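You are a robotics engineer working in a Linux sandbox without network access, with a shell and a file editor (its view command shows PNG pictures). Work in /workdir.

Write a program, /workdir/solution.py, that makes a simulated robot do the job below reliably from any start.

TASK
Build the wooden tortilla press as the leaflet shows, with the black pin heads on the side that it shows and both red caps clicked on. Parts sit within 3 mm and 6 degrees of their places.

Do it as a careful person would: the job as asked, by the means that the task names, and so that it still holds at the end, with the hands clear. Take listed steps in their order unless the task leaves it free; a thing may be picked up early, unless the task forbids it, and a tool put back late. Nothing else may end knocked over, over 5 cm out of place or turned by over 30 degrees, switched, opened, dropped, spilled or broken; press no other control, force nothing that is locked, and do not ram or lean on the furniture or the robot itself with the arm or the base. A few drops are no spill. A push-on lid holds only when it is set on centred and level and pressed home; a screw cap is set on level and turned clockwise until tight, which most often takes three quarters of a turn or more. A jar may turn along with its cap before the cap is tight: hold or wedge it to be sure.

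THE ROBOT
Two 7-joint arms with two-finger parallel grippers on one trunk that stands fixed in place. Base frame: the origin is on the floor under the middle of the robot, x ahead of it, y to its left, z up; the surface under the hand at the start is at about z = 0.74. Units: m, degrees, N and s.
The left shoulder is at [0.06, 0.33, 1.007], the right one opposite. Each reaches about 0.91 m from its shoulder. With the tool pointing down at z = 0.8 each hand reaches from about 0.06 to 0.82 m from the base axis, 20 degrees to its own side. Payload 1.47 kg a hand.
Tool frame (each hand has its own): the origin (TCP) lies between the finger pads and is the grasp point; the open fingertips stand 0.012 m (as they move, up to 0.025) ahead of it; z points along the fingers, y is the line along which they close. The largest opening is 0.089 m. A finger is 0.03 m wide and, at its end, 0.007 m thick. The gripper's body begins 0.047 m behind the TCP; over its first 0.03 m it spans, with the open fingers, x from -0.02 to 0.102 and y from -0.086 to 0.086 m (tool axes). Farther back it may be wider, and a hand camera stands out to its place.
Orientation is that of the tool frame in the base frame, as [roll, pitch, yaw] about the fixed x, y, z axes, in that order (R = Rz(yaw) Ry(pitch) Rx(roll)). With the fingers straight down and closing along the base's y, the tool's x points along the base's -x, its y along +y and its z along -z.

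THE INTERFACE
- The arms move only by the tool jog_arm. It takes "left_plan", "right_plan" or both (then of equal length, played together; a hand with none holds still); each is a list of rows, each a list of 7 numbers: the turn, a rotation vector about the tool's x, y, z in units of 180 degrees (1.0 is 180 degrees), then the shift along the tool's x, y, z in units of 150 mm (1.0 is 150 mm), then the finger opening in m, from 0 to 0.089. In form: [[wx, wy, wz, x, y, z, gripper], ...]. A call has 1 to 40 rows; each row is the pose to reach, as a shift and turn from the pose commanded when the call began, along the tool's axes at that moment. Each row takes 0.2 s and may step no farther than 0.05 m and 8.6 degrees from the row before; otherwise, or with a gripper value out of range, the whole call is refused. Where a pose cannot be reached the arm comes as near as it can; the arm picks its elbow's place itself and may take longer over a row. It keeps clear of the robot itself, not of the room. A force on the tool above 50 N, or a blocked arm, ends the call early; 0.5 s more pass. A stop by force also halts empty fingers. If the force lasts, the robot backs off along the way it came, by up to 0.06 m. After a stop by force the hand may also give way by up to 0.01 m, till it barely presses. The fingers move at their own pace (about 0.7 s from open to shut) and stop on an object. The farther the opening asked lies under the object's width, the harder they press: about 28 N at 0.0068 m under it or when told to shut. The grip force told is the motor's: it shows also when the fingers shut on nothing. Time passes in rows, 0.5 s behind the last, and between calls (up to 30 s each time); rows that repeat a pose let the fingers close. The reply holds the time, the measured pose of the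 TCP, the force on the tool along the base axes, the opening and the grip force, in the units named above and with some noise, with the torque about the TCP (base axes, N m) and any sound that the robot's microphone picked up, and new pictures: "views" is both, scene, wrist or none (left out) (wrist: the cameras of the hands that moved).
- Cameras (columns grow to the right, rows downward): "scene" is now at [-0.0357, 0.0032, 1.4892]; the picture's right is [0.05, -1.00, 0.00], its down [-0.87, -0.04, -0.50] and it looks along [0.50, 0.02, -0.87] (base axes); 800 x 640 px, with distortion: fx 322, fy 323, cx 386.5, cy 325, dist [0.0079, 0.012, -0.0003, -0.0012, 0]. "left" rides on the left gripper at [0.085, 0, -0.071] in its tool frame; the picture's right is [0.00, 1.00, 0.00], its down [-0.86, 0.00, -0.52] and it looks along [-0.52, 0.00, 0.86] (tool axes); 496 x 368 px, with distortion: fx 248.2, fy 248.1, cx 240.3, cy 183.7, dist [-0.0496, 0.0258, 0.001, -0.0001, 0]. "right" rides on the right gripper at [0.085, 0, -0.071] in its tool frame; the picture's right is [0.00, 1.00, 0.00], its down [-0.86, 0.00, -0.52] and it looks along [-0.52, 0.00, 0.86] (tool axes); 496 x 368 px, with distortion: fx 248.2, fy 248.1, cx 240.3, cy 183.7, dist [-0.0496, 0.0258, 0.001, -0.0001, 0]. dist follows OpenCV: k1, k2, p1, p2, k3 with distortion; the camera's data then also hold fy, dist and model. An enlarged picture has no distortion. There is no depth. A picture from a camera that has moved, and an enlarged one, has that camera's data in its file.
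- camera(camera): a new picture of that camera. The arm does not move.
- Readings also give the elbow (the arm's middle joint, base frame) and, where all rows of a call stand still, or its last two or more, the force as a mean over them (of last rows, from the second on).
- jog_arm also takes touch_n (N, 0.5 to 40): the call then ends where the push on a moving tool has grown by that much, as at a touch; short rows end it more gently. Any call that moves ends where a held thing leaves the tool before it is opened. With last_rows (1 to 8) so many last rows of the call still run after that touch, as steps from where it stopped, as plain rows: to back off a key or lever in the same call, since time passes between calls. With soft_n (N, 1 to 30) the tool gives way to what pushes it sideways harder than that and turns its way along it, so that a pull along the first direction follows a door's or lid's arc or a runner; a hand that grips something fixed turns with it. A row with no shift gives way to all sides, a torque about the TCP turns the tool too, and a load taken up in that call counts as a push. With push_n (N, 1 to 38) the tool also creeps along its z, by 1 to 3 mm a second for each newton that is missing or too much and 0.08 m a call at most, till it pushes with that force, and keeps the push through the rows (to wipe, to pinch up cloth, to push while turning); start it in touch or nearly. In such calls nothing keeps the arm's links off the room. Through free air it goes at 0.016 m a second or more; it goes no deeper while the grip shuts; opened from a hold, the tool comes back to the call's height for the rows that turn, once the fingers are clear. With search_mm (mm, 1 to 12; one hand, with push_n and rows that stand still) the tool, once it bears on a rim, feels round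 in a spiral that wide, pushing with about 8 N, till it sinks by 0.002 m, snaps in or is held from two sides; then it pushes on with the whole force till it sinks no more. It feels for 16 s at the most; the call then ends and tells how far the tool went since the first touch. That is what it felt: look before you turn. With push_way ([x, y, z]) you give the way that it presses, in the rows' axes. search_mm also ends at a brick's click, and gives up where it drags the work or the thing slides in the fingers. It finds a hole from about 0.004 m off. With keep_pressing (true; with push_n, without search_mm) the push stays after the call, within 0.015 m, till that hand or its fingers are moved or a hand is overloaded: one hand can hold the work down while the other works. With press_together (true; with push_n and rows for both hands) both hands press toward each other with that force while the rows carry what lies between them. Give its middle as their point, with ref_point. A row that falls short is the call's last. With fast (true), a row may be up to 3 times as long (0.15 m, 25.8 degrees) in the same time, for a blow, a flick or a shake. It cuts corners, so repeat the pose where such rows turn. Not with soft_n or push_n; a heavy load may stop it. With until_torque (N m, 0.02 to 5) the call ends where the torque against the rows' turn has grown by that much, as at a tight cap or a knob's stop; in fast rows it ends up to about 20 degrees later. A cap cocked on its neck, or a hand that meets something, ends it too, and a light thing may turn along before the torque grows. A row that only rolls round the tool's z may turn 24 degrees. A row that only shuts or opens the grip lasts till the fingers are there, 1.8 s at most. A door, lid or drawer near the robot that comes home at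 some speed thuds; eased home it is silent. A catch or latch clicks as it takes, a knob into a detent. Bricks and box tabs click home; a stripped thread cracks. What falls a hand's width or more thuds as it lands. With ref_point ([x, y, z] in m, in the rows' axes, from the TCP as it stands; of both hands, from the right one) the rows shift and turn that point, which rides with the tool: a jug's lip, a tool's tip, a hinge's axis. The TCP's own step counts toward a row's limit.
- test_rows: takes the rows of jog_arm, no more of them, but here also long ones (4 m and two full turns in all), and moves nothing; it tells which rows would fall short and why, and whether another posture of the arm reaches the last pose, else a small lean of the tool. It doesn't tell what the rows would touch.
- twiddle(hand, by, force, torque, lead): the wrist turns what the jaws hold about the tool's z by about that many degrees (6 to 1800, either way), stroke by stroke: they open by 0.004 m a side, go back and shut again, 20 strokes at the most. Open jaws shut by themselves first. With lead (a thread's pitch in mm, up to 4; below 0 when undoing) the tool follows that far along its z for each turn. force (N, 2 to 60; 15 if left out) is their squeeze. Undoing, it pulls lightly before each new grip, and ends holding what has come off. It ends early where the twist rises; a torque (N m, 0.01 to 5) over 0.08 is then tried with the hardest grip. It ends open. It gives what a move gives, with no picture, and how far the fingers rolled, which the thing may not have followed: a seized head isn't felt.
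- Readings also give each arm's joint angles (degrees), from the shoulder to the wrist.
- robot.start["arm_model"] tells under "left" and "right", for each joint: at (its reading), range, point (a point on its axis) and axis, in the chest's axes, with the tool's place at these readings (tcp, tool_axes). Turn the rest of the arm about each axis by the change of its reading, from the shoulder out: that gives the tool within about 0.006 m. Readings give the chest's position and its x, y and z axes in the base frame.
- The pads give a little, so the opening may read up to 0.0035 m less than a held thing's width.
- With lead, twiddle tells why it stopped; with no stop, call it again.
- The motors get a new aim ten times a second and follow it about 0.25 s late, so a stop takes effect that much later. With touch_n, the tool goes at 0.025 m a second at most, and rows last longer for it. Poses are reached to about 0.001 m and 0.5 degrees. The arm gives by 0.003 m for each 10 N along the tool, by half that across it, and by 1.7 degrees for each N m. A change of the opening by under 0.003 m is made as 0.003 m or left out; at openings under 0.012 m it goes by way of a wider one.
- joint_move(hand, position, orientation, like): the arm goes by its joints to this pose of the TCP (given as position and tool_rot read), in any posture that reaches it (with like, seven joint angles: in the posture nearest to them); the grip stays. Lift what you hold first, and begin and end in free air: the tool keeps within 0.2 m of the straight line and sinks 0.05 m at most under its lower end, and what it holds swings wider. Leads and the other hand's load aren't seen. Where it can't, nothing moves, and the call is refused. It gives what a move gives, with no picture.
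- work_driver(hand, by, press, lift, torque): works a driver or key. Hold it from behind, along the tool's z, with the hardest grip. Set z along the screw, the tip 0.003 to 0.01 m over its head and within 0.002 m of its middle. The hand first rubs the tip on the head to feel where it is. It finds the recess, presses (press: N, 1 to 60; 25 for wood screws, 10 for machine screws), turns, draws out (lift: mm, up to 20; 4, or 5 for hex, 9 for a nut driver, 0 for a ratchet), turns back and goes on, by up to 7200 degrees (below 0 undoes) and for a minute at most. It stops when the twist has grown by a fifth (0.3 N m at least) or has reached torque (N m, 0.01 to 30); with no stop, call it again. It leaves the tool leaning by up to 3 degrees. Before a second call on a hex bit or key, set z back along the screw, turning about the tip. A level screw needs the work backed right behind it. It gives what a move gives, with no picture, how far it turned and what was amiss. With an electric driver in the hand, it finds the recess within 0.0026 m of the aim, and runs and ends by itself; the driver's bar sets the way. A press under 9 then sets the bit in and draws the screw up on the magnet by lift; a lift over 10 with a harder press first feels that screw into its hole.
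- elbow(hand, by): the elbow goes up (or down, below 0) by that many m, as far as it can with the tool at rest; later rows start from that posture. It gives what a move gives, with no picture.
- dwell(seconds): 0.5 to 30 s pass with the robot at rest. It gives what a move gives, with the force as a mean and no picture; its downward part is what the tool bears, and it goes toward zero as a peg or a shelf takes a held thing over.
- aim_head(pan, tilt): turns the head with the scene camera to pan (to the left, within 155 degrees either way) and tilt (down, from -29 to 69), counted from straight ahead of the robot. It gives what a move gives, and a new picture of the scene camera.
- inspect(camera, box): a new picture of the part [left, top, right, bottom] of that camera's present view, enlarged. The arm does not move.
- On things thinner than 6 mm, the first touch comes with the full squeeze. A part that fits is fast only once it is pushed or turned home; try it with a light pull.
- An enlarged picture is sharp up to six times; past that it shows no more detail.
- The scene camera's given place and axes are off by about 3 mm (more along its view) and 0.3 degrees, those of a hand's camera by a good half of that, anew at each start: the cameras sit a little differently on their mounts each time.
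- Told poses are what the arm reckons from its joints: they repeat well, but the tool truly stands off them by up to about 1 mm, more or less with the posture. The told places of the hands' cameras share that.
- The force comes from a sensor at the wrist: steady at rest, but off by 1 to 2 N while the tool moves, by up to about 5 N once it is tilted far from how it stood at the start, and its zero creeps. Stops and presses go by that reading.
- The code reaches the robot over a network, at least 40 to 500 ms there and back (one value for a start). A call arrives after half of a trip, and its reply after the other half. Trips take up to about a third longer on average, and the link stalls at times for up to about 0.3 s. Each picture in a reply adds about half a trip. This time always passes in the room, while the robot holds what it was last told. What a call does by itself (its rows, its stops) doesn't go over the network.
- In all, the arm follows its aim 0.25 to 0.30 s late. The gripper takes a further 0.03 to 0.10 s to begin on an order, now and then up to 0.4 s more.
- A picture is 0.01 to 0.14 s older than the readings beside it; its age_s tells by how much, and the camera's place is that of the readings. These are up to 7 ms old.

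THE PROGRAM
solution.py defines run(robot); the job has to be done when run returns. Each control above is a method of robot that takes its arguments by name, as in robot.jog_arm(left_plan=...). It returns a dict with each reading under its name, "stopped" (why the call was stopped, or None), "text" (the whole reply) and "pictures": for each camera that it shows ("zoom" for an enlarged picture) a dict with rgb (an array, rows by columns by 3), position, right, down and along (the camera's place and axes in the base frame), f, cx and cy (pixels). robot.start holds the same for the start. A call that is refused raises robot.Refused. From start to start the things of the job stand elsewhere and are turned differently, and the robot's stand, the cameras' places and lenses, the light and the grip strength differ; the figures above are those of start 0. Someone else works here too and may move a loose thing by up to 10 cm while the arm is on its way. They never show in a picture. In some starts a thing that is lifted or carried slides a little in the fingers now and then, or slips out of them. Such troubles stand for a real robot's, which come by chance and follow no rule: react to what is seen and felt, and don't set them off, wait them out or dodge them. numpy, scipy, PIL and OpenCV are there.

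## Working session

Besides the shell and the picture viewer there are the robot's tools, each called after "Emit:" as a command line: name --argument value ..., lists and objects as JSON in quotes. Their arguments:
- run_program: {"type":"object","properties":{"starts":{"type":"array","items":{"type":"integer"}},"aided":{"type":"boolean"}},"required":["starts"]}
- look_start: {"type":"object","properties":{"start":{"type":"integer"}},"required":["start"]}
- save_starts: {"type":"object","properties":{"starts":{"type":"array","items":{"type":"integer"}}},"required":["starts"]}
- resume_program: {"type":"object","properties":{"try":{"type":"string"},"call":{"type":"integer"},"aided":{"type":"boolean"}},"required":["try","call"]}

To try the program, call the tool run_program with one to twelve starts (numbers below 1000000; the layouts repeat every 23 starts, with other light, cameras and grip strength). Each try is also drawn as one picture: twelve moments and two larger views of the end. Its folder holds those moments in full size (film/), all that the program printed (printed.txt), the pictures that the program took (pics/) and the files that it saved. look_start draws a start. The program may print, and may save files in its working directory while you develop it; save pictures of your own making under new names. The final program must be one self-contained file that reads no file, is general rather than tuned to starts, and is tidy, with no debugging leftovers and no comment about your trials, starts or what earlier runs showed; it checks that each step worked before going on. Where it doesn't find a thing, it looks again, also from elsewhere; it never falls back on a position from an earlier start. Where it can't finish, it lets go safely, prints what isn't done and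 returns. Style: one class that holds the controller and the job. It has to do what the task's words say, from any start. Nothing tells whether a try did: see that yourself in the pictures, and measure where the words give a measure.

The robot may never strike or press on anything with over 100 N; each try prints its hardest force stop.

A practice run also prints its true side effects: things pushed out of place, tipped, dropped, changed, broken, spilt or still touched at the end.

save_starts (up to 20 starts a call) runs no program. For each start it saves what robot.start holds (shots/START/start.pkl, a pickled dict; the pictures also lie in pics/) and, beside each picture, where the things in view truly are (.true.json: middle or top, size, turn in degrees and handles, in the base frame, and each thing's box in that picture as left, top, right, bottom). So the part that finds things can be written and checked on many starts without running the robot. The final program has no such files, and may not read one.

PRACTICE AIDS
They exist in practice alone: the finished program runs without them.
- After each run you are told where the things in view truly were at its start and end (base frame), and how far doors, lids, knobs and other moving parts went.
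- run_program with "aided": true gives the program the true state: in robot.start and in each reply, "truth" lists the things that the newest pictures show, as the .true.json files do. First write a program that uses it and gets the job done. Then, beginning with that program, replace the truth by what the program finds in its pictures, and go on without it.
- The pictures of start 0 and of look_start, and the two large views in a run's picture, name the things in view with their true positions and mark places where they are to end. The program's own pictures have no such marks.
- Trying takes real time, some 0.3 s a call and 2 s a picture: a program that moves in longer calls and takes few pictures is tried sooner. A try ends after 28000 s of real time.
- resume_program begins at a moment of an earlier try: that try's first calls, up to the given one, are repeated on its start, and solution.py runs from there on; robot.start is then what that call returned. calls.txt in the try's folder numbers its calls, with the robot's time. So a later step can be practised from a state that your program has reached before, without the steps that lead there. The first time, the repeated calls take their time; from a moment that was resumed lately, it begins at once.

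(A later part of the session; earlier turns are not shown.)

```bash
cd /workdir; sed -n 1720,2048p solution.py
```

```text
    def withdraw(self, hand):
        """Takes the hand out along the ways by which it came in."""
        while self.exits[hand]:
            way, mark = self.exits[hand].pop()
            tool = self.tool(hand)
            self.jog(hand, shift(*way * max((mark - tool)[:3, 3] @ way, 0)) @ tool, step=0.012)

    def roomy_opening(self, hand, part, width, tools, gaps):
        """The widest opening, one of the gaps (mm) over the width, that fits at these poses."""
        obstacles = self.obstacles(hand, [part])
        return width + MM * next((gap for gap in gaps if self.hand_room(
            hand, tools, width + gap * MM, obstacles).min() > 1.1 * MM), gaps[-1])

    def let_go(self, hand):
        part, self.load[hand] = self.load[hand], None
        here = self.tool(hand)[None]
        self.set_fingers(hand, self.roomy_opening(hand, part, part.width, here, (12, 8, 4.5)))
        self.withdraw(hand)

    def carrying_station(self, hand, tool, joints):
        """Where a carry begins or ends, over a tool pose at the table. It is as low as there is
        room for, since a part that falls from higher up may bounce off the table."""
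        tools = frame(LIFT[1:], Y, Z) @ tool
        joints, strains = self.solve(hand, tools, seeds=np.tile(joints, (len(tools), 1)))
        roomy = (strains < np.inf) & (self.path_room(hand, joints, self.obstacles(hand)) > 0.018)
        lowest = roomy.argmax() if roomy.any() else -1
        return Record(tool=tools[lowest], joints=joints[lowest])

    def take(self, move):
        """Picks the part up; False if a close look shows that it needs another grip."""
        hand, part = move.hand, move.part
        part.pose = move.take.pose
        tools = frame(np.vstack([0 * Z, LIFT]), Y, Z) @ part.pose @ move.grip
        opening = self.roomy_opening(hand, part, move.width, tools, (16, 13, 10, 7))
        self.set_fingers(hand, opening)
        self.need(self.travel(hand, move.take.joints), f"the arm found no way to the {part.kind}")
        self.exits[hand] = [(Z, self.tool(hand))]
        for doubt, height, step in ((4, 0.045, 0.02), (1.5, 0, 0.004)):
            if not self.look_at_part(hand, part, doubt):
                self.withdraw(hand)
                return False
            goal = shift(0, 0, height) @ part.pose @ move.grip
            self.need(self.jog(hand, goal, step, rest=1, touch_n=5),
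                      f"the fingers met something on the way to the {part.kind}")
        self.set_fingers(hand, 0)
        grip = move.grip @ nudge(between(goal, self.tool(hand)) * [1, 0, 1, 0, 1, 0])
        part.width, part.in_hand = self.width(hand), inverse(grip)
        if not (-4 * MM < part.width - move.width < 2 * MM and self.holds_as_meant(hand, part)):
            self.set_fingers(hand, opening)
            raise RuntimeError(f"the fingers did not get hold of the {part.kind}")
        self.load[hand], part.just_taken = part, True
        station = self.carrying_station(hand, self.tool(hand), self.joints(hand))
        self.exits[hand] = [(Z, station.tool)]
        self.withdraw(hand)
        return True

    def bring(self, hand, place):
        """Moves the held part to a pose, gently; at a touch it looks whether the part has slid."""
        part, start = self.load[hand], self.tool(hand)
        for _ in range(3):
            if self.jog(hand, place @ inverse(part.in_hand), touch_n=5):
                return
            self.jog(hand, start)
            self.measure_load(hand)
        raise RuntimeError(f"something is in the way of the {part.kind}")

    def set_down(self, hand, stance):
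        part = self.load[hand]
        station = self.carrying_station(hand, stance.pose @ inverse(part.in_hand), stance.joints)
        self.need(self.travel(hand, station.joints), f"the arm found no way with the {part.kind}")
        self.exits[hand] = [(Z, self.tool(hand))]
        self.measure_load(hand)
        self.bring(hand, shift(0, 0, 6 * MM) @ stance.pose)
        tool = stance.pose @ inverse(part.in_hand)
        self.jog(hand, shift(0, 0, -4 * MM) @ tool, 0.6 * MM, touch_n=2.5)
        if on_its_side(part):
            self.exits[hand].append((-tool[:3, 2], tool @ shift(0, 0, -0.035)))
        self.let_go(hand)
        if on_its_side(part):
            part.pose = stance.pose @ inverse(ON_EDGE)

    def shove(self, kind):
        """Pushes a part of this kind that no grip gets at to where one does."""
        shove = next(filter(None, map(self.best_shove, self.loose(kind))), None)
        self.need(shove, f"no hand gets at the {kind}")
        hand = shove.hand
        self.tried.append((kind, hand, None))
        self.set_fingers(hand, 0)
        self.need(self.travel(hand, shove.joints), f"the arm found no way to the {kind}")
        self.exits[hand] = [(Z, self.tool(hand))]
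        self.need(self.jog(hand, shove.start, 4 * MM, touch_n=4),
                  f"the fingers met something on the way to the {kind}")
        self.jog(hand, shove.goal, 3 * MM, touch_n=7)
        self.jog(hand, shift(*0.008 * unit((shove.start - shove.goal)[:3, 3])) @ self.tool(hand))

    def put_aside(self, hand):
        """Sets the held part down on a free place nearby."""
        part = self.load[hand]
        part.just_taken = False
        grips = Record(poses=inverse(part.in_hand)[None], width=part.width)
        found = self.stances(hand, part, grips, self.free_places(part, 80), LIFT)
        costs = found.costs[0] + 6 * length((found.poses[0] - part.pose)[:, :2, 3])
        self.need((costs < np.inf).any(), f"there is no place for the {part.kind}")
        best = costs.argmin()
        self.set_down(hand, Record(pose=found.poses[0, best], joints=found.joints[0, best]))

    # ------------------------------------------------------------ joining

    def place_of(self, seat):
        """Where a part has to go, given how the parts that guide it really stand."""
        joints = [carry(g.seen @ inverse(g.pose), seat.joint[None])[0] for g in seat.guides]
        return self.board.pose @ shift(*np.mean(joints or [seat.joint], 0) - seat.joint) @ seat.pose

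    def come_to(self, hand, seat, joints, way):
        """Takes the hand to its station over a seat and measures the press from there."""
        self.need(self.travel(hand, joints), f"the arm found no way to the {seat.kind}'s place")
        if self.load[hand]:
            self.measure_load(hand)
        self.need(self.look_at_seat(hand, seat, 3, 1.5), "the press is not where it was")
        self.exits[hand] = [(Z, self.tool(hand)), (-way, self.tool(hand))]

    def feel_for_hole(self, hand, way):
        """Lets a peg that bears on a rim circle till it sinks in."""
        self.take_in(self.robot.jog_arm(
            **{hand + "_plan": [[0.0] * 6 + [self.opening[hand]]] * 4}, push_n=4, search_mm=5,
            push_way=(way @ self.tool(hand)[:3, :3]).tolist()))

    def insert(self, move):
        """Slides the held part into its seat, feeling round for the way where it meets an edge."""
        hand, part, seat = move.hand, move.part, move.seat
        like = inverse(self.board.pose @ seat.pose) @ move.put.pose
        way = self.board.pose[:3, :3] @ seat.way
        across = np.array([X, np.cross(seat.way, X)])

        def aim(back, aside=seat.aside):
            offset = self.board.pose[:3, :3] @ (aside - back * seat.way)
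            return shift(*offset) @ self.place_of(seat) @ like @ inverse(part.in_hand)

        def left():
            return (aim(0) - self.tool(hand))[:3, 3] @ way

        self.come_to(hand, seat, move.put.joints, way)
        back = seat.entry + 3 * MM
        for gap in (seat.stroke, back):
            self.bring(hand, aim(gap) @ part.in_hand)
        if seat.kind == "cap":
            self.prop(seat.guides[0])
        for count, offset in enumerate(PROBES @ across):
            if count < 2 or not seat.way[2]:
                self.measure_load(hand)
                self.look_at_seat(hand, seat, 1.2, 0.6)
            aside = seat.aside + offset
            self.jog(hand, aim(back, aside))
            self.jog(hand, aim(-1.5 * MM, aside), 1.5 * MM, touch_n=seat.touch)
            if "post" in seat.kind and count in (0, 1, 5) and left() > 4.5 * MM:
                self.feel_for_hole(hand, way)
            if left() < 4.5 * MM:
                break
            back = left() + 3 * MM
            self.jog(hand, aim(back, aside))
        else:
            if seat.kind == "pin" and seat.failed:
                seat.guides[-1].part = None
            seat.failed = not seat.failed
            raise RuntimeError(f"the {part.kind} does not go in")
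        if seat.aside.any():
            self.look_at_seat(hand, seat, 1.5, 0.3)
            offset = (inverse(self.place_of(seat)) @ part.pose)[1, 3] * Y
            self.jog(hand, aim(left() + 0.7 * MM, offset))
        seat.part = part
        if seat.kind == "cap":
            self.squeeze(seat, 20)
        self.let_go(hand)

    def prop(self, seat):
        """Sets shut fingertips against the outer end of a seated pin or cap."""
        side = 1 if seat.kind == "cap" else -1
        hand, pushes = self.hand_on_side(side), PUSHES[seat.kind]
        out = side * self.board.pose[:3, 1]
        offsets = np.array([0.015 * out, 0.03 * out, 0.03 * out + 0.04 * Z])
        found = self.stances(hand, seat.part, pushes, [self.board.pose @ seat.pose], offsets, gap=0)
        costs = found.costs[:, 0] + pushes.costs
        best = costs.argmin()
        self.need(costs[best] < np.inf, f"no hand can push on the {seat.kind}")
        grip = inverse(self.board.pose) @ found.poses[best, 0] @ pushes.poses[best]
        self.set_fingers(hand, 0)
        self.come_to(hand, seat, found.joints[best, 0], -out)
        goal = self.board.pose @ grip
        self.need(self.jog(hand, shift(*0.03 * out) @ goal, touch_n=6),
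                  f"the fingers met something on the way to the {seat.kind}")
        self.jog(hand, shift(*0.008 * out) @ goal, 4 * MM, touch_n=5)
        for _ in range(3):
            self.jog(hand, goal, MM, touch_n=3)
            if (self.tool(hand) - goal)[:3, 3] @ out < (4 if side > 0 else 1.5) * MM:
                break
        else:
            raise RuntimeError(f"the fingers do not get to the {seat.kind}")

    def squeeze(self, seat, limit):
        """Presses cap and pin together between the hands, up to a force or the click."""
        pin_hand, cap_hand = self.hand_on_side(-1), self.hand_on_side(1)
        ways = {pin_hand: self.board.pose[:3, 1], cap_hand: -self.board.pose[:3, 1]}
        starts = {h: (self.tool(h)[:3, 3], self.force(h)) for h in HANDS}
        sent = dict.fromkeys(HANDS, 0.0)

        def advance(hand):
            return (self.tool(hand)[:3, 3] - starts[hand][0]) @ ways[hand]

        def press(steps, count):
            plans = {}
            for hand, step in steps.items():
                sent[hand] += step
                row = step * ways[hand] @ self.tool(hand)[:3, :3] / 0.15
                rows = [(row * min(k / count, 1)).tolist() for k in range(1, count + 2)]
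                plans[hand + "_plan"] = [[0, 0, 0, *r, self.opening[hand]] for r in rows]
            self.take_in(self.robot.jog_arm(**plans))

        while not seat.clicked and advance(cap_hand) < 9 * MM and sent[cap_hand] < 0.03:
            force = max((starts[h][1] - self.force(h)) @ ways[h] for h in HANDS)
            if force > limit:
                break
            step = np.clip(0.2 * (limit - force), 0.6, 1.5) * MM
            press({cap_hand: step, pin_hand: np.clip(step / 2 - advance(pin_hand), -MM, 2 * MM)}, 2)
        press({h: advance(h) - sent[h] for h in HANDS}, 5)

    def press_home(self, seat):
        """Pushes on a cap that takes more force than the fingers can hold it with."""
        seat.pushes += 1
        for end in (seat.guides[0], seat):
            if not self.exits[self.hand_on_side(1 if end is seat else -1)]:
                self.prop(end)
        self.squeeze(seat, 42)
        self.need(seat.clicked, "the cap does not click")

    def check_seat(self, hand, seat):
        """Looks whether the part that was let go sits in its place."""
        self.look_at_seat(hand, seat, 2, 1, doubtful=seat)
        part, miss = seat.part, between(self.place_of(seat), self.board.pose @ seat.seen)
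        near = length(miss[:2]) < 4 * MM and abs(miss[2]) < (4 if seat.way[2] else 9) * MM
        self.need(part.shown < 20 or part.support > 0.3 and near,
                  f"the {seat.kind} is not in its place")

    # ------------------------------------------------------------ the job

    def clear_hands(self):
        for hand in HANDS:
            if any(seat.part is self.load[hand] for seat in self.seated()):
                self.let_go(hand)
            self.withdraw(hand)
        for hand in HANDS:
            if self.load[hand] and self.load[hand].just_taken:
                self.put_aside(hand)
            if not self.load[hand]:
                self.set_fingers(hand, 0.089)
            self.need(self.park(hand), "the arm found no way back")

    def build(self):
        """Fills the seats that are empty, in the order of the leaflet, as far as it gets without a
        new survey."""
        surveyed = len(self.tried)
        for step in self.steps:
            most = len(self.tried) + 3 + 2 * len(step)
            while not all(seat.part for seat in step):
                self.need(len(self.tried) < most, "several moves have come to nothing")
                move = self.plan(step)
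                if not move:
                    if len(self.tried) == surveyed:
                        self.shove(step[0].kind)
                    return
                if self.take(move):
                    if move.seat:
                        self.insert(move)
                        self.check_seat(move.hand, move.seat)
                    else:
                        self.set_down(move.hand, move.put)
                if not (step[0].kind == "cap" and step[0].part):
                    self.need(self.park(move.hand), "the arm found no way back")
            if step[0].kind == "cap" and not step[0].clicked and step[0].pushes < 3:
                self.press_home(step[0])
            if any(self.exits.values()) or step[0].kind == "cap":
                self.clear_hands()

    def undone(self):
        return [f"{seat.kind} of step {number}" for number, step in enumerate(self.steps, 1)
                for seat in step if not seat.part or seat.kind == "cap" and not seat.clicked]

    def give_up(self):
        """Lowers what the hands still hold till it rests, lets go and draws back."""
        for hand in HANDS:
            try:
                if self.load[hand]:
                    tool = self.tool(hand)
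                    self.exits[hand] = [(Z, tool)]
                    self.jog(hand, shift(0, 0, TABLE - tool[2, 3]) @ tool, touch_n=4)
                    self.let_go(hand)
                self.withdraw(hand)
                self.park(hand)
            except self.troubles as trouble:
                print(f"The {hand} arm stays where it is: {trouble}.")

    def run(self):
        """Looks, builds and looks again, till the press is seen to be whole."""
        for hand in HANDS:
            self.exits[hand] = [(Z, shift(0, 0, 1.07))]
        progress = []
        for tries_left in range(ROUNDS, -1, -1):
            progress.append((len(self.tried), sum(seat.pushes for seat in self.seats)))
            if progress.count(progress[-1]) > 4:
                break
            try:
                self.clear_hands()
                self.survey()
                for hand in HANDS:
                    if self.load[hand]:
                        self.put_aside(hand)
                        self.need(self.park(hand), "the arm found no way back")
                if not self.undone():
                    print("The press is built.")
                    return
                if tries_left:
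                    self.build()
            except self.troubles as trouble:
                print(f"Setback: {trouble}.")
        self.give_up()
        print("Not done:", ", ".join(self.undone()) or "the last check")


def run(robot):
    PressBuilder(robot).run()
```

```bash
cd /workdir; sed -n 328,462p solution.py; sed -n 722,826p solution.py
```

```text
            poses.append(base @ shift(*allowed[cover.argmax()]))
            poses[-1][:3, 3] *= MM
            costs.append(cost + 2 * (1 - cover.max()))
    return Record(poses=np.array(poses), costs=np.array(costs), width=width * MM)


ANY = (-999, 999)
SHUT_TIPS = 24 * MM


def post_grips(height):
    """Grips at the top, and dearer ones along the length for a post that lies in a tight spot."""
    def grips(halves, patch, span, angles, cost):
        def bounds(approach):
            return [(-999, s) if a > 0.7 else (-s, 999) if a < -0.7 else ANY
                    for a, s in zip(approach, (14, 6))] + [span]

        x, y = halves
        return [grip_set(Y, 2 * y, [(-x, x), (0, 0), patch], -Z, angles, bounds, cost),
                grip_set(X, 2 * x, [(0, 0), (-y, y), patch], -Z, angles, bounds, cost)]

    body, peg, leans = (17, 9), (7.5, 7.5), (0, 15, 30, 42, 56, 70, 90)
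    return [*grips(body, (height - 41, height - 8), (height - 43, 999), leans[:4], 0),
            *grips(body, (height - 26, height), (height - 34, 999), leans, 0.8),
            *grips(body, (height - 13, height), (height - 14, 999), (0, 30, 56, 90), 2.2),
            *grips(body, (24, 44), (-999, 50), (90, 135), 2),
            *grips(peg, (0, 20), (-999, 22), (90,), 3)]


LEANS = (0, -10, 10, -20, 20, -30, 30, -42, 42)
GRIPS = {
    "short post": post_grips(72),
    "tall post": post_grips(98),
    "lid": [grip_set(Y, 30, [(-9, 21), (0, 0), (22, 44)], -Z, LEANS,
                     lambda _: [ANY, ANY, (23, 999)])],
    "lever": [grip_set(Y, 30, [(-20, 10), (0, 0), (2, 24)], -Z, LEANS,
                       lambda _: [ANY, ANY, (3, 999)]),
              grip_set(Z, 24, [(-20, 10), (3, 15), (12, 12)], -Y, LEANS[:5],
                       lambda _: [ANY, (3, 999), ANY])],
    "pin": [grip_set(Y, 22, [(0, 0), (0, 0), (-15, -2)], X, (0, -15, -30),
                     lambda _, deep=deep: [(-999, deep), ANY, (-999, -2.6)], cost)
            for deep, cost in ((13, 0), (8.3, 0.5), (5.8, 1.5))],
    "cap": [grip_set(Y, 22, [(0, 0), (0, 0), (low, 15)], -Z, angles, lambda _, b=bounds: b, cost)
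            for angles, low, bounds, cost in (
                ((0, 20, 35, 45, 55, 65), 2, [ANY, ANY, (2.6, 999)], 0),
                ((65, 69), 2, [(-10, 999), ANY, (2.6, 999)], 0),
                ((16, 20, 90), 2, [(-8.3, 999), ANY, (2.6, 999)], 0.5),
                ((155, 160, 180), 0, [(-8.3, 999), ANY, (-999, 15.3)], 0.5))],
}
# Grips that serve only to get a fallen part out of an awkward spot.
GRIPS["short post"] += [grip_set(Z, 72, [(-7, 7), (-7, 7), (36, 36)], down, (0, -20, 20, -35, 35),
                                 lambda _, b=bounds: b, 3)
                        for down, bounds in ((Y, [ANY, (-999, 12), ANY]),
                                             (X, [(-999, 17), ANY, ANY]))]
GRIPS["pin"].append(grip_set(Y, 8, [(0, 0), (0, 0), (8, 30)], X, (0, -25, 25),
                             lambda _: [(-999, 5), ANY, (3, 999)], 3))
GRIPS["cap"].append(grip_set(Z, 18, [(-8, 8), (-8, 8), (9, 9)], X, (0,),
                             lambda _: [(-999, 5), ANY, ANY], 2))
# The lid is best held with the hand's camera looking toward its hinge.
GRIPS["lid"][0].costs += 0.4 * (GRIPS["lid"][0].poses[:, 0, 0] > 0)
# A lever that lies on its side is set down on an edge, from which it tips flat.
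ON_EDGE = shift(0, -15 * MM) @ turn(X, 42) @ shift(0, 15 * MM)


def on_its_side(part):
    return part.kind == "lever" and abs(part.pose[2, 1]) > 0.5


def push_set(end, way):
    """Poses in which the front edge of the shut fingertips bears on the middle of a part's end."""
    poses = [frame(end * MM * Z, flip * Y, turn(Y, way * angle)[:3, :3] @ Z * way)
             for angle in (25, 40, 55, 70) for flip in (1, -1)]
    poses = [p @ shift(-14.5 * MM * np.sign(way * p[2, 0]), 0, -SHUT_TIPS) for p in poses]
    return Record(poses=np.array(poses), costs=np.repeat([0.3, 0, 0, 0.2], 2), width=0)


def shove_set():
    """Poses of shut fingertips that are about to push along x on a thing at the origin, each with
    its lead before it meets the thing."""
    leans = [np.eye(4)] + [turn(turn(Z, side)[:3, 1], lean) for side in range(0, 360, 45)
                           for lean in (15, 30, 45) if lean < 45 or 90 <= side <= 270]
    poses, leads, costs = [], [], []
    for lean, roll, lead in itertools.product(leans, range(0, 360, 90), (7, 16, 30)):
        pose = lean @ turn(Y, 180) @ turn(Z, roll)
        front, _, low = np.abs(pose[:3, :2]) @ [15, 7]
        tips = shift((-front - lead) * MM, 0, (low + 3.5) * MM) @ pose
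        poses.append(tips @ shift(0, 0, -SHUT_TIPS))
        leads.append(lead * MM)
        costs.append(low / 5 + max(-4 * pose[0, 2], 0) + abs(lead - 16) / 20)
    return Record(poses=np.array(poses), leads=np.array(leads), costs=np.array(costs))


SHOVES = shove_set()
PUSHES = {"pin": push_set(-18, 1), "cap": push_set(18, -1)}
FINGER_GAP = 7 * MM
LIFT = np.outer([0.02, 0.045, 0.075, 0.11], Z)
HALF_TURNS = np.array([turn(Z, 0), turn(Z, 180)])
LIKE_POSES = {"short post": HALF_TURNS, "tall post": HALF_TURNS, "lid": HALF_TURNS[:1],
              "lever": HALF_TURNS[:1], "pin": np.array([turn(Z, a) for a in range(0, 360, 8)]),
              "cap": np.array([turn(Z, a) for a in range(0, 360, 15)])}


def seat(kind, place, way, entry, stroke, touch, joint=None, guides=(), aside=0):
    """Where a part goes in the press and its way in. So far before its place it first meets
    something (entry) and is clear of everything (stroke). It is fed with up to touch newtons,
    aside by so much in x, to the joint that it makes with its guides."""
    pose = frame(np.array(place) * MM, *((Y, Z) if way[2] else (X, Y)))
    return Record(kind=kind, pose=pose, way=way, entry=entry * MM, stroke=stroke * MM, touch=touch,
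                  joint=np.array(joint or place) * MM, guides=guides, aside=aside * MM * X,
                  seen=pose, part=None, failed=False, clicked=False, pushes=0)


def leaflet_steps():
    """The seats in the order of the leaflet; those of one step may be filled in any order."""
    def pin_and_cap(x, z, guides):
        pin = seat("pin", (x, -33.8, z), Y, 79, 92, 3, (x, 0, z), guides)
        return [[pin], [seat("cap", (x, 33.8, z), -Y, 11.4, 30, 4, (x, 44, z), [pin])]]

    short, tall = ([seat(kind, (x, y, 4), -Z, 24, 40, 4) for y in (-24.8, 24.8)]
                   for kind, x in (("short post", 100), ("tall post", -100)))
    lid = seat("lid", (0, 0, 28), -Z, 48, 85, 4, (100, 0, 60), short, aside=-2)
    lever = seat("lever", (0, 0, 72), -Z, 30, 45, 4, (-100, 0, 84), tall)
    return [short, tall, [lid], *pin_and_cap(100, 60, short + [lid]),
            [lever], *pin_and_cap(-100, 84, tall + [lever])]


# Offsets across the way in at which a part is tried, one after the other.
PROBES = np.array([(0, 0)] * 2 + [(r * np.cos(a), r * np.sin(a)) for r in (1.2, 2.4)
                                  for a in np.radians([90, 270, 0, 180, 45, 225, 135, 315])]) * MM


# ---------------------------------------------------------------- pictures

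# For each colour: log(R/G) and log(B/G), how much these vary, and the highest log(G), all counted
# from the table's. Brighter light is bluer, by so much for each step in log(G).
def lie(kind, *turns):
    """A way to lie: the turns, with the middle of the shape's first piece over the origin."""
    pose = np.linalg.multi_dot([np.eye(4), np.eye(4), *turns])
    return pose @ shift(*-SHAPES[kind].poses[0, :3, 3])


LIES = {kind: [lie(kind)] for kind in SHAPES}
for post_kind in ("short post", "tall post"):
    LIES[post_kind] += [lie(post_kind, turn(X, 90)), lie(post_kind, turn(Y, 90)),
                        lie(post_kind, turn(Y, 180))]
LIES["lever"].append(lie("lever", turn(X, 90)))
LIES["pin"] = [lie("pin", turn(Y, 90)), lie("pin", turn(Y, 95))]
LIES["cap"] += [lie("cap", turn(Y, 90)), lie("cap", turn(Y, 180))]
# Where pins fit into the grooves of their rest.
GROOVES = [half @ frame(np.array([x, -34.7, 16.5]) * MM, X, Y)
           for half in HALF_TURNS for x in (-30, 30)]
# The lies in which a part is set down; the more often one is listed, the more often it is tried.
STEADY_LIES = {"short post": [0, 0, 0, 0, 1, 2, 3], "tall post": [0, 0, 0, 0, 1, 2, 3], "pin": [1],
               "cap": [0, 0, 0, 1, 1, 2]}
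# Slopes along a thing's two level axes, for things that lean on others.
SLOPES = np.array(sorted(itertools.product((0, -0.12, 0.12, -0.25, 0.25, -0.45, 0.45), repeat=2),
                         key=length))
LOOSE_THINGS = [["lid"], ["block"], ["lever"], ["rest"], ["pin"] * 2,
                ["short post", "tall post"] * 2, ["cap"] * 2]
# How far (mm, degrees; in its own axes) a part may sit from its place in the press.
PLAY = {"short post": ((0.4, 0.4, 0.15), (0.6, 0.6, 1)),
        "tall post": ((0.4, 0.4, 0.15), (0.6, 0.6, 1)),
        "lid": ((1, 0.8, 0.15), (0.1, 0.1, 0.6)), "lever": ((1, 0.8, 0.3), (0.2, 0.2, 0.6)),
        "pin": ((0.4, 0.4, 2), (0.5, 0.5, 0.01)), "cap": ((0.5, 0.5, 1), (1, 1, 0.01))}


# The arm's links are what lies within GIRTH of these boxes (x, y, z ranges). Each is given in one
# of four frames: the upper arm's, the elbow's, the forearm's end's and the wrist's.
GIRTH = 46 * MM
LINK_FRAMES = [0, 0, 1, 1, 1, 2, 3, 3]
LINKS = np.array([((0, 0), (-10, 10), (0, 245)), ((12, 32), (-10, 28), (240, 275)),
                  ((0, 0), (-45, 45), (0, 0)), ((22, 62), (-25, 25), (20, 75)),
                  ((74, 78), (-3, 3), (55, 250)), ((0, 0), (-45, 8), (-110, 0)),
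                  ((0, 76), (-5, 5), (-2, 2)), ((76, 76), (0, 0), (0, 60))]) * MM
# Changes of the joint angles that raise the hand.
RAISES = np.radians([(0, -up, 0, fold, 0, up - fold, 0) for up, fold in (
    (4, 0), (8, 0), (16, 0), (26, 0), (38, 0), (30, 25), (50, 0), (50, 35), (70, 50))])
DOWN = turn(Y, 180)
# How often the work is taken up again after a setback.
ROUNDS = 14


class PressBuilder:
    """The controller and the job."""

    def __init__(self, robot):
        self.robot = robot
        self.troubles = (RuntimeError, ValueError, IndexError, robot.Refused)
        self.state = robot.start
        self.random = np.random.default_rng(0)
        self.things = []
        self.steps = leaflet_steps()
        self.seats = [seat for step in self.steps for seat in step]
        self.table = self.board = self.heights = None
        self.tried, self.surprises = [], []
        self.exits = {h: [] for h in HANDS}
        self.opening = {h: min(0.089, self.state[h + "_width"]) for h in HANDS}
        self.load = dict.fromkeys(HANDS)
        self.arms = {h: self.read_arm(robot.start["arm_model"][h]) for h in HANDS}
        self.lenses = {name: dict(p) for name, p in robot.start["pictures"].items()}
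        self.mounts = {h: inverse(self.tool(h)) @ self.camera_pose(self.lenses[h]) for h in HANDS}
        self.camera_errors = {name: np.eye(4) for name in self.lenses}
        self.table_tints, self.calibrated = {}, set()

    # ------------------------------------------------------------ readings

    def tool(self, hand):
        pose = shift(*self.state[hand + "_position"])
        pose[:3, :3] = Rotation.from_euler("xyz", self.state[hand + "_tool_rot"], True).as_matrix()
        return pose

    def joints(self, hand):
        return np.radians(self.state[hand + "_joint angles"])

    def force(self, hand):
        return np.array(self.state[hand + "_wrist_force"])

    def width(self, hand):
        return self.state[hand + "_width"]

    @staticmethod
    def need(condition, trouble):
        if not condition:
            raise RuntimeError(trouble)

    def take_in(self, reply):
        self.state = reply
        if "snap" in reply["text"]:
            for seat in self.seats:
                seat.clicked = seat.kind == "cap" and bool(seat.guides[0].part)
        for hand, part in self.load.items():
            if part and self.width(hand) < part.width - 4 * MM:
                self.load[hand], self.things = None, self.others(part)
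                raise RuntimeError(f"the {part.kind} slipped out of the fingers")
            if part:
                part.pose = self.tool(hand) @ part.in_hand
        self.need("leant on" not in reply["text"], "an arm touched something")
        return reply["stopped"]

    # ------------------------------------------------------------ arm model
```

```bash
cd /workdir; sed -n 1010,1140p solution.py; sed -n 1298,1556p solution.py
```

```text
                if widest < 0.5:
                    return False
        return self.swing(hand, (start + goal) / 2) and self.swing(hand, goal)

    def travel(self, hand, goal):
        """Takes the arm to a posture through free air."""
        if np.abs(goal - self.joints(hand)).max() < 0.06:
            return self.jog(hand, self.chain(hand, goal[None])[0][0])
        way = self.route(hand, goal)
        return way is not None and all(self.swing(hand, joints) for joints in way)

    def jog(self, hand, goal, step=0.02, rest=0, **options):
        """A straight move of the tool in rows of this length; tells whether it got there."""
        while True:
            way = between(self.tool(hand), goal)
            count = int(np.ceil(max(length(way[:3]) / step, length(way[3:]) / 0.1, 1)))
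            shares = (list(range(1, count + 1)) + [count] * rest)[:40]
            row = np.concatenate([way[3:] / np.pi, way[:3] / 0.15]) / count
            plan = [(row * k).tolist() + [self.opening[hand]] for k in shares]
            stopped = self.take_in(self.robot.jog_arm(**{hand + "_plan": plan}, **options))
            if stopped or count <= 40 or "out of reach" in self.state["text"]:
                return not stopped and length((goal - self.tool(hand))[:3, 3]) < 5 * MM

    def set_fingers(self, hand, opening):
        self.opening[hand] = float(np.clip(opening, 0, 0.089))
        plan = [[0.0] * 6 + [self.opening[hand]]] * 2
        self.take_in(self.robot.jog_arm(**{hand + "_plan": plan}))

    def park(self, hand):
        side = np.sign(self.arms[hand].points[0, 1])
        pose = shift(0.29, 0.45 * side, 1.15) @ turn(Z, 90 * side) @ DOWN
        goal = self.solve(hand, pose[None])[0][0]
        return (length((pose - self.tool(hand))[:3, 3]) < 0.01 or self.travel(hand, goal)
                or self.tool(hand)[2, 3] > 1.05 and self.swing(hand, goal))

    def postures(self, hand, tools, opening, obstacles, offsets=()):
        """Joint angles and costs (inf where it can't be done) for working at these tool poses.
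        The hand must also have room and reach at the offsets from them; the angles are those at
        the last offset."""
        stations = [np.zeros(3), *offsets]
        wrists = tools[:, :3, 3] - 0.247 * tools[:, :3, 2] - self.arms[hand].points[0]
        depth = (wrists * tools[:, :3, 2]).sum(1)
        aside = np.sqrt(np.maximum(length(wrists) ** 2 - depth ** 2, 0)) - 0.076
        costs = np.where(np.hypot(depth, aside) < 0.648, 0.0, np.inf)
        for offset in stations:
            live = np.flatnonzero(costs < np.inf)
            room = self.hand_room(hand, shift(*offset) @ tools[live], opening, obstacles)
            tight = np.where(room > 0.8 * MM, np.maximum(1 - room / 0.008, 0) ** 2, np.inf)
            costs[live] = np.maximum(costs[live], tight)
        joints, strains = np.zeros((len(tools), 7)), np.full(len(tools), np.inf)
        for swivel in (0.0, 0.5, -0.5):
            live = np.flatnonzero((costs < np.inf) & (strains == np.inf))
            found, worst = None, np.zeros(len(live))
            for offset in stations[:1] + stations[1:][-1:]:
                if not len(live):
                    break
                found, strain = self.solve(hand, shift(*offset) @ tools[live], swivel, found)
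                good = (strain < np.inf) & (self.arm_room(hand, found, obstacles) > 0)
                live, found, worst = live[good], found[good], np.maximum(worst, strain)[good]
            if len(live):
                joints[live], strains[live] = found, worst
        return joints, costs + strains

    def viewpoint(self, hand, target, sights, distances):
        """Brings a hand's camera to look at a point along one of the sights (the first is the
        best), with nothing in between."""
        cameras, ranks = [], []
        for (rank, sight), (far, distance) in itertools.product(enumerate(sights),
                                                                enumerate(distances)):
            sight = unit(sight)
            base = frame(target - distance * sight, unit(np.cross(sight, [0.02, 1, 0.01])), sight)
            cameras += [base @ turn(Z, roll) for roll in range(0, 360, 30)]
            ranks += [0.2 * rank + 0.3 * far] * 12
        cameras = np.array(cameras)
        tools = cameras @ inverse(self.mounts[hand])
        joints, costs = self.postures(hand, tools, self.width(hand), self.obstacles(hand))
        costs += ranks + 0.1 * np.abs(joints[:, 6] - self.joints(hand)[6])
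        others = [self.body(HANDS[hand == "left"]), *self.loose("leaflet")]
        tries = 0
        for k in np.argsort(costs):
            if costs[k] == np.inf or tries == 4:
                break
            if ray_entries(cameras[k, :3, 3], target[None], *solids(others)).min() < 1:
                continue
            if self.path_room(hand, joints[k:k + 1], self.obstacles(hand))[0] < 0.015:
                continue
            tries += 1
            if self.travel(hand, joints[k]):
                return True
        return False

    # ------------------------------------------------------------ pictures

    @staticmethod
    def camera_pose(picture):
        along = unit(picture["along"])
        return frame(picture["position"], unit(np.cross(along, picture["right"])), along)

    def shoot(self, camera, points=None, margin=0.02):
        """A view of the points with a margin round them, or of all that the camera sees."""
        lens = self.lenses[camera]
        size = np.array(lens["rgb"].shape[1::-1])
        low, high = 0 * size, size
        if points is not None:
            whole = Record(pose=self.camera_pose(lens), f=lens["f"],
                           centre=[lens["cx"], lens["cy"]])
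            if camera in HANDS:
                whole.pose = self.tool(camera) @ self.mounts[camera]
            pixels, depths = project(whole, points)
            reach = margin * lens["f"] / np.maximum(depths, 0.06)[:, None]
            low = np.clip((pixels - reach).min(0), 0, 0.8 * size)
            high = np.clip((pixels + reach).max(0), low + 0.2 * size, size)
        reply = self.robot.inspect(camera=camera, box=[int(edge) for edge in (*low, *high)])
        return self.make_view(camera, reply["pictures"]["zoom"])

    def make_view(self, camera, picture):
        pose = self.camera_pose(picture) @ self.camera_errors[camera]
        view = Record(camera=camera, pose=pose, f=picture["f"], rgb=picture["rgb"],
                      centre=np.array([picture["cx"], picture["cy"]]),
                      light=np.log(picture["rgb"].astype(np.float32) + 16),
                      arms=[self.body(hand) for hand in HANDS])
        levels = cv2.GaussianBlur(view.rgb.astype(np.float32), (0, 0), 1.0)
        if camera not in self.table_tints:
            x, y, _ = np.moveaxis(on_plane(view, pixel_grid(view), TABLE), -1, 0)
            tint = tints(unburn(levels[(x > 0.25) & (x < 0.85) & (np.abs(y) < 0.6)]))
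            dim, middling = np.percentile(tint[:, 2], [25, 35])
            tint = tint[(tint[:, 2] > min(dim, 5.3)) & (tint[:, 2] < max(middling, 5.55))]
            greenest = tint[:, 0] < np.percentile(tint[:, 0], 15) + 0.09
            self.table_tints[camera] = np.median(tint[greenest], 0)
        view.says = np.tensordot(EVIDENCE, colour_shares(levels, self.table_tints[camera]), 1)
        return view
            self.adopt(views, thing)
            kinds.remove(thing.kind)
        return kinds

    def review_seats(self, views):
        """Measures the press and checks which seats of the latest steps are really filled."""
        due = next((k for k, step in enumerate(self.steps) if not all(s.part for s in step)), None)
        latest = self.steps[-1:] if due is None else self.steps[max(due - 1, 0):due + 1]
        hoped = [seat for seat in latest[-1] if not seat.part and seat.kind not in ("lid", "lever")]
        if self.seated():
            self.measure_press(views, 5, 2)
        if self.tried:
            for seat in hoped:
                seat.part = Record(kind=seat.kind, shape=SHAPES[seat.kind])
            self.measure_press(views, 1, 0.5)
        for seat in [seat for step in latest for seat in step if seat.part]:
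            part = seat.part
            self.rate(views, [part])
            if any(seat is s for s in hoped):
                there = part.shown > 30 and part.support > 0.4 and part.score > 0.4 * part.seen
            else:
                there = part.shown < 30 or part.support > 0.25
            if not there:
                seat.part, seat.clicked, seat.seen = None, False, seat.pose

    def explain(self, views, known=()):
        """Works out afresh what is where, and returns the kinds that are not to be seen. The first
        view is the wide one, which serves only for the leaflet."""
        self.things, self.heights = [], np.full((600, 600), TABLE)
        for view in views:
            pixels = pixel_grid(view)
            view.ways = np.float32(rays(view, pixels))
            view.depth = np.full(pixels.shape[:2], np.inf)
            view.on_table = self.inside_table(on_plane(view, pixels, TABLE)) > 0.004
            view.open = np.ones(view.says.shape, bool)
            paint(view, view.arms, 0)
            self.weigh(view)
        missing = self.find(views, ["leaflet"], known)
        views = views[1:]
        missing += self.find(views, ["board"], known)
        if "board" not in missing:
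            board = self.things[-1]
            if self.board and board.pose[:3, 0] @ self.board.pose[:3, 0] < 0:
                board.pose = board.pose @ turn(Z, 180)
            self.board = board
            self.review_seats(views)
            for seat in self.seated():
                self.adopt(views, seat.part)
        held = [part for part in self.load.values() if part]
        placed = [thing.kind for thing in self.seated() + held]
        for kinds in map(list, LOOSE_THINGS):
            for kind in placed:
                if kind in kinds:
                    kinds.remove(kind)
            in_rest = [Record(kind="pin", shape=SHAPES["pin"], pose=rest.pose @ place)
                       for rest in self.loose("rest") for place in GROOVES]
            missing += self.find(views, kinds, [*known, *in_rest])
        self.things += held
        return missing

    def align(self, scenes, close_views):
        """Learns the scene camera's error from the hands' views of the same things."""
        before = scenes[0].pose
        rest = self.loose("leaflet")
        things = self.others(*rest)
        together = freedom(things + scenes, self.board.pose, (7, 7, 0.1), (0.01, 0.01, 0.4))
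        fit_edges(close_views, [together], rest, self.random)
        fit_edges(scenes[1:] + close_views, [self.lying_freedom(t, 2, 2, 0.2) for t in things]
                  + [freedom(scenes, scenes[0].pose, 3, 0.3)]
                  + [freedom([v], v.pose, 0.5, 0.15) for v in close_views], rest, self.random)
        self.camera_errors["scene"] = self.camera_errors["scene"] @ inverse(before) @ scenes[0].pose

    def overlook(self, x, y):
        """A list with a hand's view down on this place; empty where neither hand gets one."""
        target, sights = np.array([x, y, TABLE]), [(a, 0, -1) for a in (0, 0.2, 0.4, 0.7, -0.3)]
        for hand in HANDS if y > self.board.pose[1, 3] else HANDS[::-1]:
            if not self.load[hand] and self.viewpoint(hand, target, sights, (0.36, 0.3)):
                if hand not in self.calibrated:
                    pads = carry(self.tool(hand), np.array([(15, -53, 11), (-15, 53, -20)]) * MM)
                    if self.calibrate(self.shoot(hand, pads, 0.008)):
                        self.calibrated.add(hand)
                view = self.shoot(hand)
                self.need(self.park(hand), "the arm found no way back")
                return [view]
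        return []

    def survey(self):
        """Finds everything, with the scene camera and from above with the hands' cameras."""
        known = self.others(*[seat.part for seat in self.seats], *self.load.values())
        for tilt in (53, 45, 62):
            self.take_in(self.robot.aim_head(pan=0, tilt=tilt))
            self.lenses["scene"] = self.state["pictures"]["scene"]
            scenes = [self.shoot("scene")]
            self.find_table(scenes[0])
            x, y = self.table.pose[:2, 3]
            for side in (0.58, -0.58):
                half = [(x + a, y + b, TABLE) for a in (-0.33, 0.33) for b in (0, side)]
                scenes.append(self.shoot("scene", np.array(half), 0.03))
            if not {"board", "leaflet"} & set(self.explain(scenes, known)):
                break
        else:
            raise RuntimeError("the board or the leaflet is not to be seen")
        middle = self.board.pose[:2, 3] + bool(known) * self.random.uniform(-0.06, 0.06, 2)
        views = self.overlook(*middle + [0, 0.25]) + self.overlook(*middle - [0, 0.25])
        if "scene" not in self.calibrated:
            self.align(scenes, views)
            self.calibrated.add("scene")
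        views, self.surprises = views + self.surprises, []
        places = [(x + a, y + b) for b in (0.12, -0.12, 0.42, -0.42) for a in (-0.17, 0.17)]
        crowd = np.median([thing.pose[1, 3] for thing in self.things])
        places.sort(key=lambda place: abs(place[1] - crowd))
        while (missing := self.explain(scenes + views, known)) and places:
            views += self.overlook(*places.pop(0)) + self.overlook(*places.pop(0))
        self.need(not {"board", "leaflet"} & set(missing), "the board or the leaflet is lost")
        if not self.seated():
            # The leaflet has the pin heads on the side where the pins are laid out.
            pins = [t.pose[:3, 3] for t in self.loose("pin", "rest")]
            if pins and carry(inverse(self.board.pose), np.array(pins))[:, 1].mean() > 0:
                self.board.pose = self.board.pose @ turn(Z, 180)

    # ------------------------------------------------------------ measuring at close range

    def seated(self):
        return [seat for seat in self.seats if seat.part]

    def others(self, *things):
        return [t for t in self.things if not any(t is u for u in things)]

    def loose(self, *kinds):
        return [t for t in self.others(*[seat.part for seat in self.seats]) if t.kind in kinds]

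    def move_press(self, pose):
        self.board.pose = pose
        for seat in self.seated():
            seat.part.pose = pose @ seat.pose

    def measure_press(self, views, mm, degrees, doubtful=None):
        """Fits the board with the parts in it. These have a little play, the doubtful one more.
        Returns the share of the press's edge points that was found, and their number."""
        parts, plays = [self.board], []
        for seat in self.seated():
            seat.part.pose = self.board.pose @ seat.pose
            play = (2, 2) if seat is doubtful else PLAY[seat.kind]
            plays.append(freedom([seat.part], seat.part.pose, *play))
            parts.append(seat.part)
        whole = freedom(parts, self.board.pose, (mm, mm, 0.7), (0.12, 0.12, degrees),
                        self.board.pose[2, 3] - TABLE)
        fit_edges(views, [whole, *plays], self.others(*parts), self.random)
        for seat in self.seated():
            seat.seen = inverse(self.board.pose) @ seat.part.pose
        self.move_press(self.board.pose)
        shown = sum(part.shown for part in parts)
        return sum(part.support * part.shown for part in parts) / max(shown, 1), shown

    def grip_freedom(self, hand, part, mm, degrees):
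        """A held part can slide and turn between the pads, but stays flat against them."""
        pads = self.tool(hand) @ shift(0, 0, 15 * MM)
        return freedom([part], pads, (mm, 0.6, mm), (0.25, degrees, 0.25))

    def holds_as_meant(self, hand, part):
        """Whether the fingers have shut on the part at the place that they were meant to."""
        part.pose = self.tool(hand) @ part.in_hand
        view = self.shoot(hand, corners(*solids([part])).reshape(-1, 3), 0.012)
        fit_edges([view], [self.grip_freedom(hand, part, 3, 4)], self.others(part), self.random)
        return part.shown < 30 or part.least > 0.33

    def measure_load(self, hand):
        """Finds how the part sits in the fingers; it may have slid down or turned there."""
        part, tool = self.load[hand], self.tool(hand)
        sinking = unit(tool[:3, 1] * tool[2, 1] - Z)
        near = [(0, 0.6, 0.6, 0), (0, 3, 4, 0.08), (0, 7, 10, 0.14)]
        far = [(slide * MM, 5, 12, 0.16) for slide in (9, 18, 27, 36)]
        fits = []
        for guesses in (near, far):
            start = tool @ part.in_hand
            box = corners(start @ part.shape.poses, part.shape.halves).reshape(-1, 3)
            view = self.shoot(hand, np.vstack([box, box + guesses[-1][0] * sinking]), 0.012)
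            for slide, mm, degrees, handicap in guesses:
                part.pose = shift(*slide * sinking) @ start
                fit_edges([view], [self.grip_freedom(hand, part, mm, degrees)], [], self.random)
                usual = fits[0].shown if fits else part.shown
                merit = (part.support - 0.3) * min(part.shown / max(usual, 20), 1.2) - handicap
                fits.append(Record(merit=merit, pose=part.pose, shown=part.shown))
            best = max(fits, key=lambda fit: fit.merit)
            if best.merit > 0.25:
                break
        if best.merit > 0:
            part.in_hand = inverse(tool) @ best.pose
        part.pose = tool @ part.in_hand

    def look_at_seat(self, hand, seat, mm, degrees, doubtful=None):
        """Measures the press round a seat with the camera of the hand that works there; False if
        the picture shows that it isn't where it was."""
        pose = self.board.pose @ seat.pose
        whole = seat.kind in ("lid", "lever")
        near = carry(pose, np.array([(0, 0, 24 * MM if "post" in seat.kind else 0)]))
        view = self.shoot(hand, None if whole else near, 0.055)
        before = self.board.pose
        support, shown = self.measure_press([view], mm, degrees, doubtful)
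        if support * min(shown / 20, 1) < 0.3:
            self.move_press(before)
        return support > 0.3 or shown < 30

    def look_at_part(self, hand, part, mm):
        """Measures a loose part from close by; False if it turns out to lie another way."""
        view = self.shoot(hand, corners(*solids([part])).reshape(-1, 3), 0.012 + 3 * mm * MM)
        degrees = 0.01 if part.kind == "cap" and abs(part.pose[2, 2]) > 0.7 else mm
        ways = [turned(part, Z, 0)]
        if part.kind == "cap":
            ways.append(turned(part, Z if degrees == mm else X, 180))
            degrees *= 3
        if part.kind == "lever":
            ways.append(turned(part, part.pose[:3, 0], -90 if on_its_side(part) else 90))
            ways[-1].pose[2, 3] += -3 * MM if on_its_side(part) else 3 * MM
        for way in ways:
            play = self.lying_freedom(way, mm, degrees)
            fit_edges([view], [play], self.others(part), self.random)
        best = ways[-1] if ways[-1].support > ways[0].support + 0.05 else ways[0]
        if best.shown < 10 or best.support < 0.4 or best.least < 0.33:
            self.surprises, self.things = [view], self.others(part)
            raise RuntimeError(f"the {part.kind} is not where it was")
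        part.pose = best.pose
        return best is ways[0]

    # ------------------------------------------------------------ planning

    def stances(self, hand, part, grips, poses, offsets, wanted=True, gap=FINGER_GAP):
        """For each wanted grip and each pose of the part: the cost of working there, the arm's
        joints at the last offset, and the best of the poses that are alike for this part."""
        poses = np.array(poses)[:, None] @ LIKE_POSES[part.kind]
        tools = poses @ grips.poses[:, None, None]
        lean = np.degrees(np.arccos(np.clip(-tools[..., 2, 2], -1, 1)))
        costs, joints = np.full(lean.shape, np.inf), np.zeros(lean.shape + (7,))
        live = (lean < 80) & np.reshape(wanted, (-1, 1, 1))
        if live.any():
            joints[live], costs[live] = self.postures(
                hand, tools[live], grips.width + gap, self.obstacles(hand, [part]), offsets)
        # The hand's camera measures best when it looks down at a slant.
        sight = tools[..., 2, :3] @ unit([-0.085, 0, 0.09])
        costs += 0.5 * (lean / 45) ** 2 + 2 * np.maximum(sight + 0.6, 0)
        grip, pose = np.indices(costs.shape[:2])
        best = costs.argmin(2)
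        return Record(costs=costs[grip, pose, best], joints=joints[grip, pose, best],
                      poses=poses[pose, best])

    def way_in(self, seat):
        """Offsets from a seat, back along the way in and then up."""
        back = -self.board.pose[:3, :3] @ seat.way
        offsets = [back * s for s in np.linspace(0, seat.stroke, 4)[1:]]
        return np.array(offsets + [offsets[-1] + 0.04 * Z])

    def hand_on_side(self, side):
        """The hand on the press's +y (the caps') or -y (the pin heads') side."""
        return HANDS[int(side * self.board.pose[1, 1] < 0)]

    def part_room(self, part, poses):
        return clearance(poses[:, None] @ part.shape.poses, part.shape.halves,
                         *solids(self.others(part)))
```

```bash
cd /workdir/dev; cp ../solution.py /workdir/dev/final_run030.py; for f in mk mkfinal mkres lg tr.py ed.py; do echo "--- $f"; cat $f; done; ls; ls ../runs | tail -40 | tr '\n' ' '
```

```text
--- mk
#!/bin/bash
cd /workdir/dev; cat geo.py grips.py sight.py motion.py vision.py plan.py job.py debug.py > ../solution.py; python3 -m py_compile ../solution.py && echo built
--- mkfinal
#!/bin/bash
cd /workdir/dev; cat geo.py grips.py sight.py motion.py vision.py plan.py job.py | grep -v 'self\.note(' > ../solution.py; python3 -m py_compile ../solution.py && echo built final
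--- mkres
#!/bin/bash
# mkres RUN snapshot_call  : build a solution that resumes with the builder state of that run
cd /workdir/dev; ./mk; python3 - "$1" "$2" "$3" <<'P'
import sys,pickle,base64,zlib
r,n=sys.argv[1],int(sys.argv[2])
start,_=pickle.load(open(f'/workdir/runs/{r}/tape.pkl','rb')); snaps=pickle.load(open(f'/workdir/runs/{r}/snaps.pkl','rb'))
blob=[s for s in snaps if s[0]<=n][-1][2]
for p in start['pictures'].values(): p['rgb']=p['rgb']*0
open('/workdir/solution.py','a').write(f'''
_RES={base64.b64encode(zlib.compress(pickle.dumps((start,blob))))!r}
def run(robot):
    import base64, zlib
    start, blob = _pk.loads(zlib.decompress(base64.b64decode(_RES)))
    tap = _Tap(robot); tap.start = start; tap.b = b = PressBuilder(tap)
    b.__dict__.update(_pk.loads(blob)); b.state = robot.start
    for t in b.things + [s.part for s in b.seats if s.part] + [b.board]: t.shape = SHAPES[t.kind]
    {sys.argv[3]}
    try: b.run()
    finally:
        _pk.dump((start, tap.log), open('tape.pkl', 'wb')); _pk.dump(_SNAPS, open('snaps.pkl', 'wb'))
''')
P
--- lg
#!/bin/bash
# lg run from to
awk -v a=$2 -v b=$3 '$1>=a && $1<=b && $2!="things"' /workdir/runs/$1/log.txt | sed 's/stopped in row \([0-9]*\).*/stop\1/; s/-0\.0\b/0/g; s/\b0\.0\b/0/g; s/  */ /g' | cut -c1-${4:-150}
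--- tr.py
exec(open('/workdir/dev/rp.py').read())
start,log=tape(sys.argv[1]); h=sys.argv[2]
for n in range(int(sys.argv[3]),int(sys.argv[4])+1):
    name,k,r=log[n-1]
    if isinstance(r,dict) and h+'_position' in r and name!='inspect': print(n,name[:5],r['time'],r[h+'_position'],r[h+'_tool_rot'],r[h+'_width'],r[h+'_grasp_force'],r[h+'_wrist_force'],(r['stopped'] or '')[:40],*[l for l in r['text'].split('\n') if 'heard' in l])
--- ed.py
def sub(p,*pairs):
    p='/workdir/dev/'+p; s=open(p).read()
    for a,b in zip(pairs[::2],pairs[1::2]):
        assert s.count(a)==1,(p,a,s.count(a)); s=s.replace(a,b)
    open(p,'w').write(s)
def between(p,a,b,new):
    p='/workdir/dev/'+p; s=open(p).read(); i=s.index(a); j=s.index(b,i) if b else len(s)
    open(p,'w').write(s[:i]+new+s[j:])
base.py
c1.py
c2.py
c3.py
carve.py
debug.py
e1.py
e2.py
e3.py
e4.py
e5.py
e6.py
e7.py
ed.py
final_run030.py
geo.py
grips.py
job.py
kin.py
l1.py
lab.py
lg
m1.py
m2.py
m3.py
meas.py
mk
mkfinal
mkres
mont.py
motion.py
plan.py
q.py
r1.py
r2.py
r3.py
r4.py
replay.py
rp.py
sight.py
t1.py
t2.py
t3.py
t4.py
t5.py
t6.py
t7.py
t8.py
t9.py
tr.py
util.py
v1.py
v2.py
v3.py
v4.py
v5.py
vision.py
w1.py
w2.py
w3.py
w4.py
w5.py
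z1.py
021_start104 022_start118 022_start119 022_start120 022_start121 022_start122 022_start123 023_start120 024_start120 025_start120 026_start124 026_start125 026_start126 026_start127 026_start128 026_start129 027_start130 027_start131 027_start132 027_start133 027_start134 027_start135 028_start136 028_start137 028_start138 028_start139 028_start140 028_start154 029_start141 029_start142 029_start143 029_start144 029_start145 029_start146 030_start147 030_start148 030_start149 030_start150 030_start151 030_start152 
```

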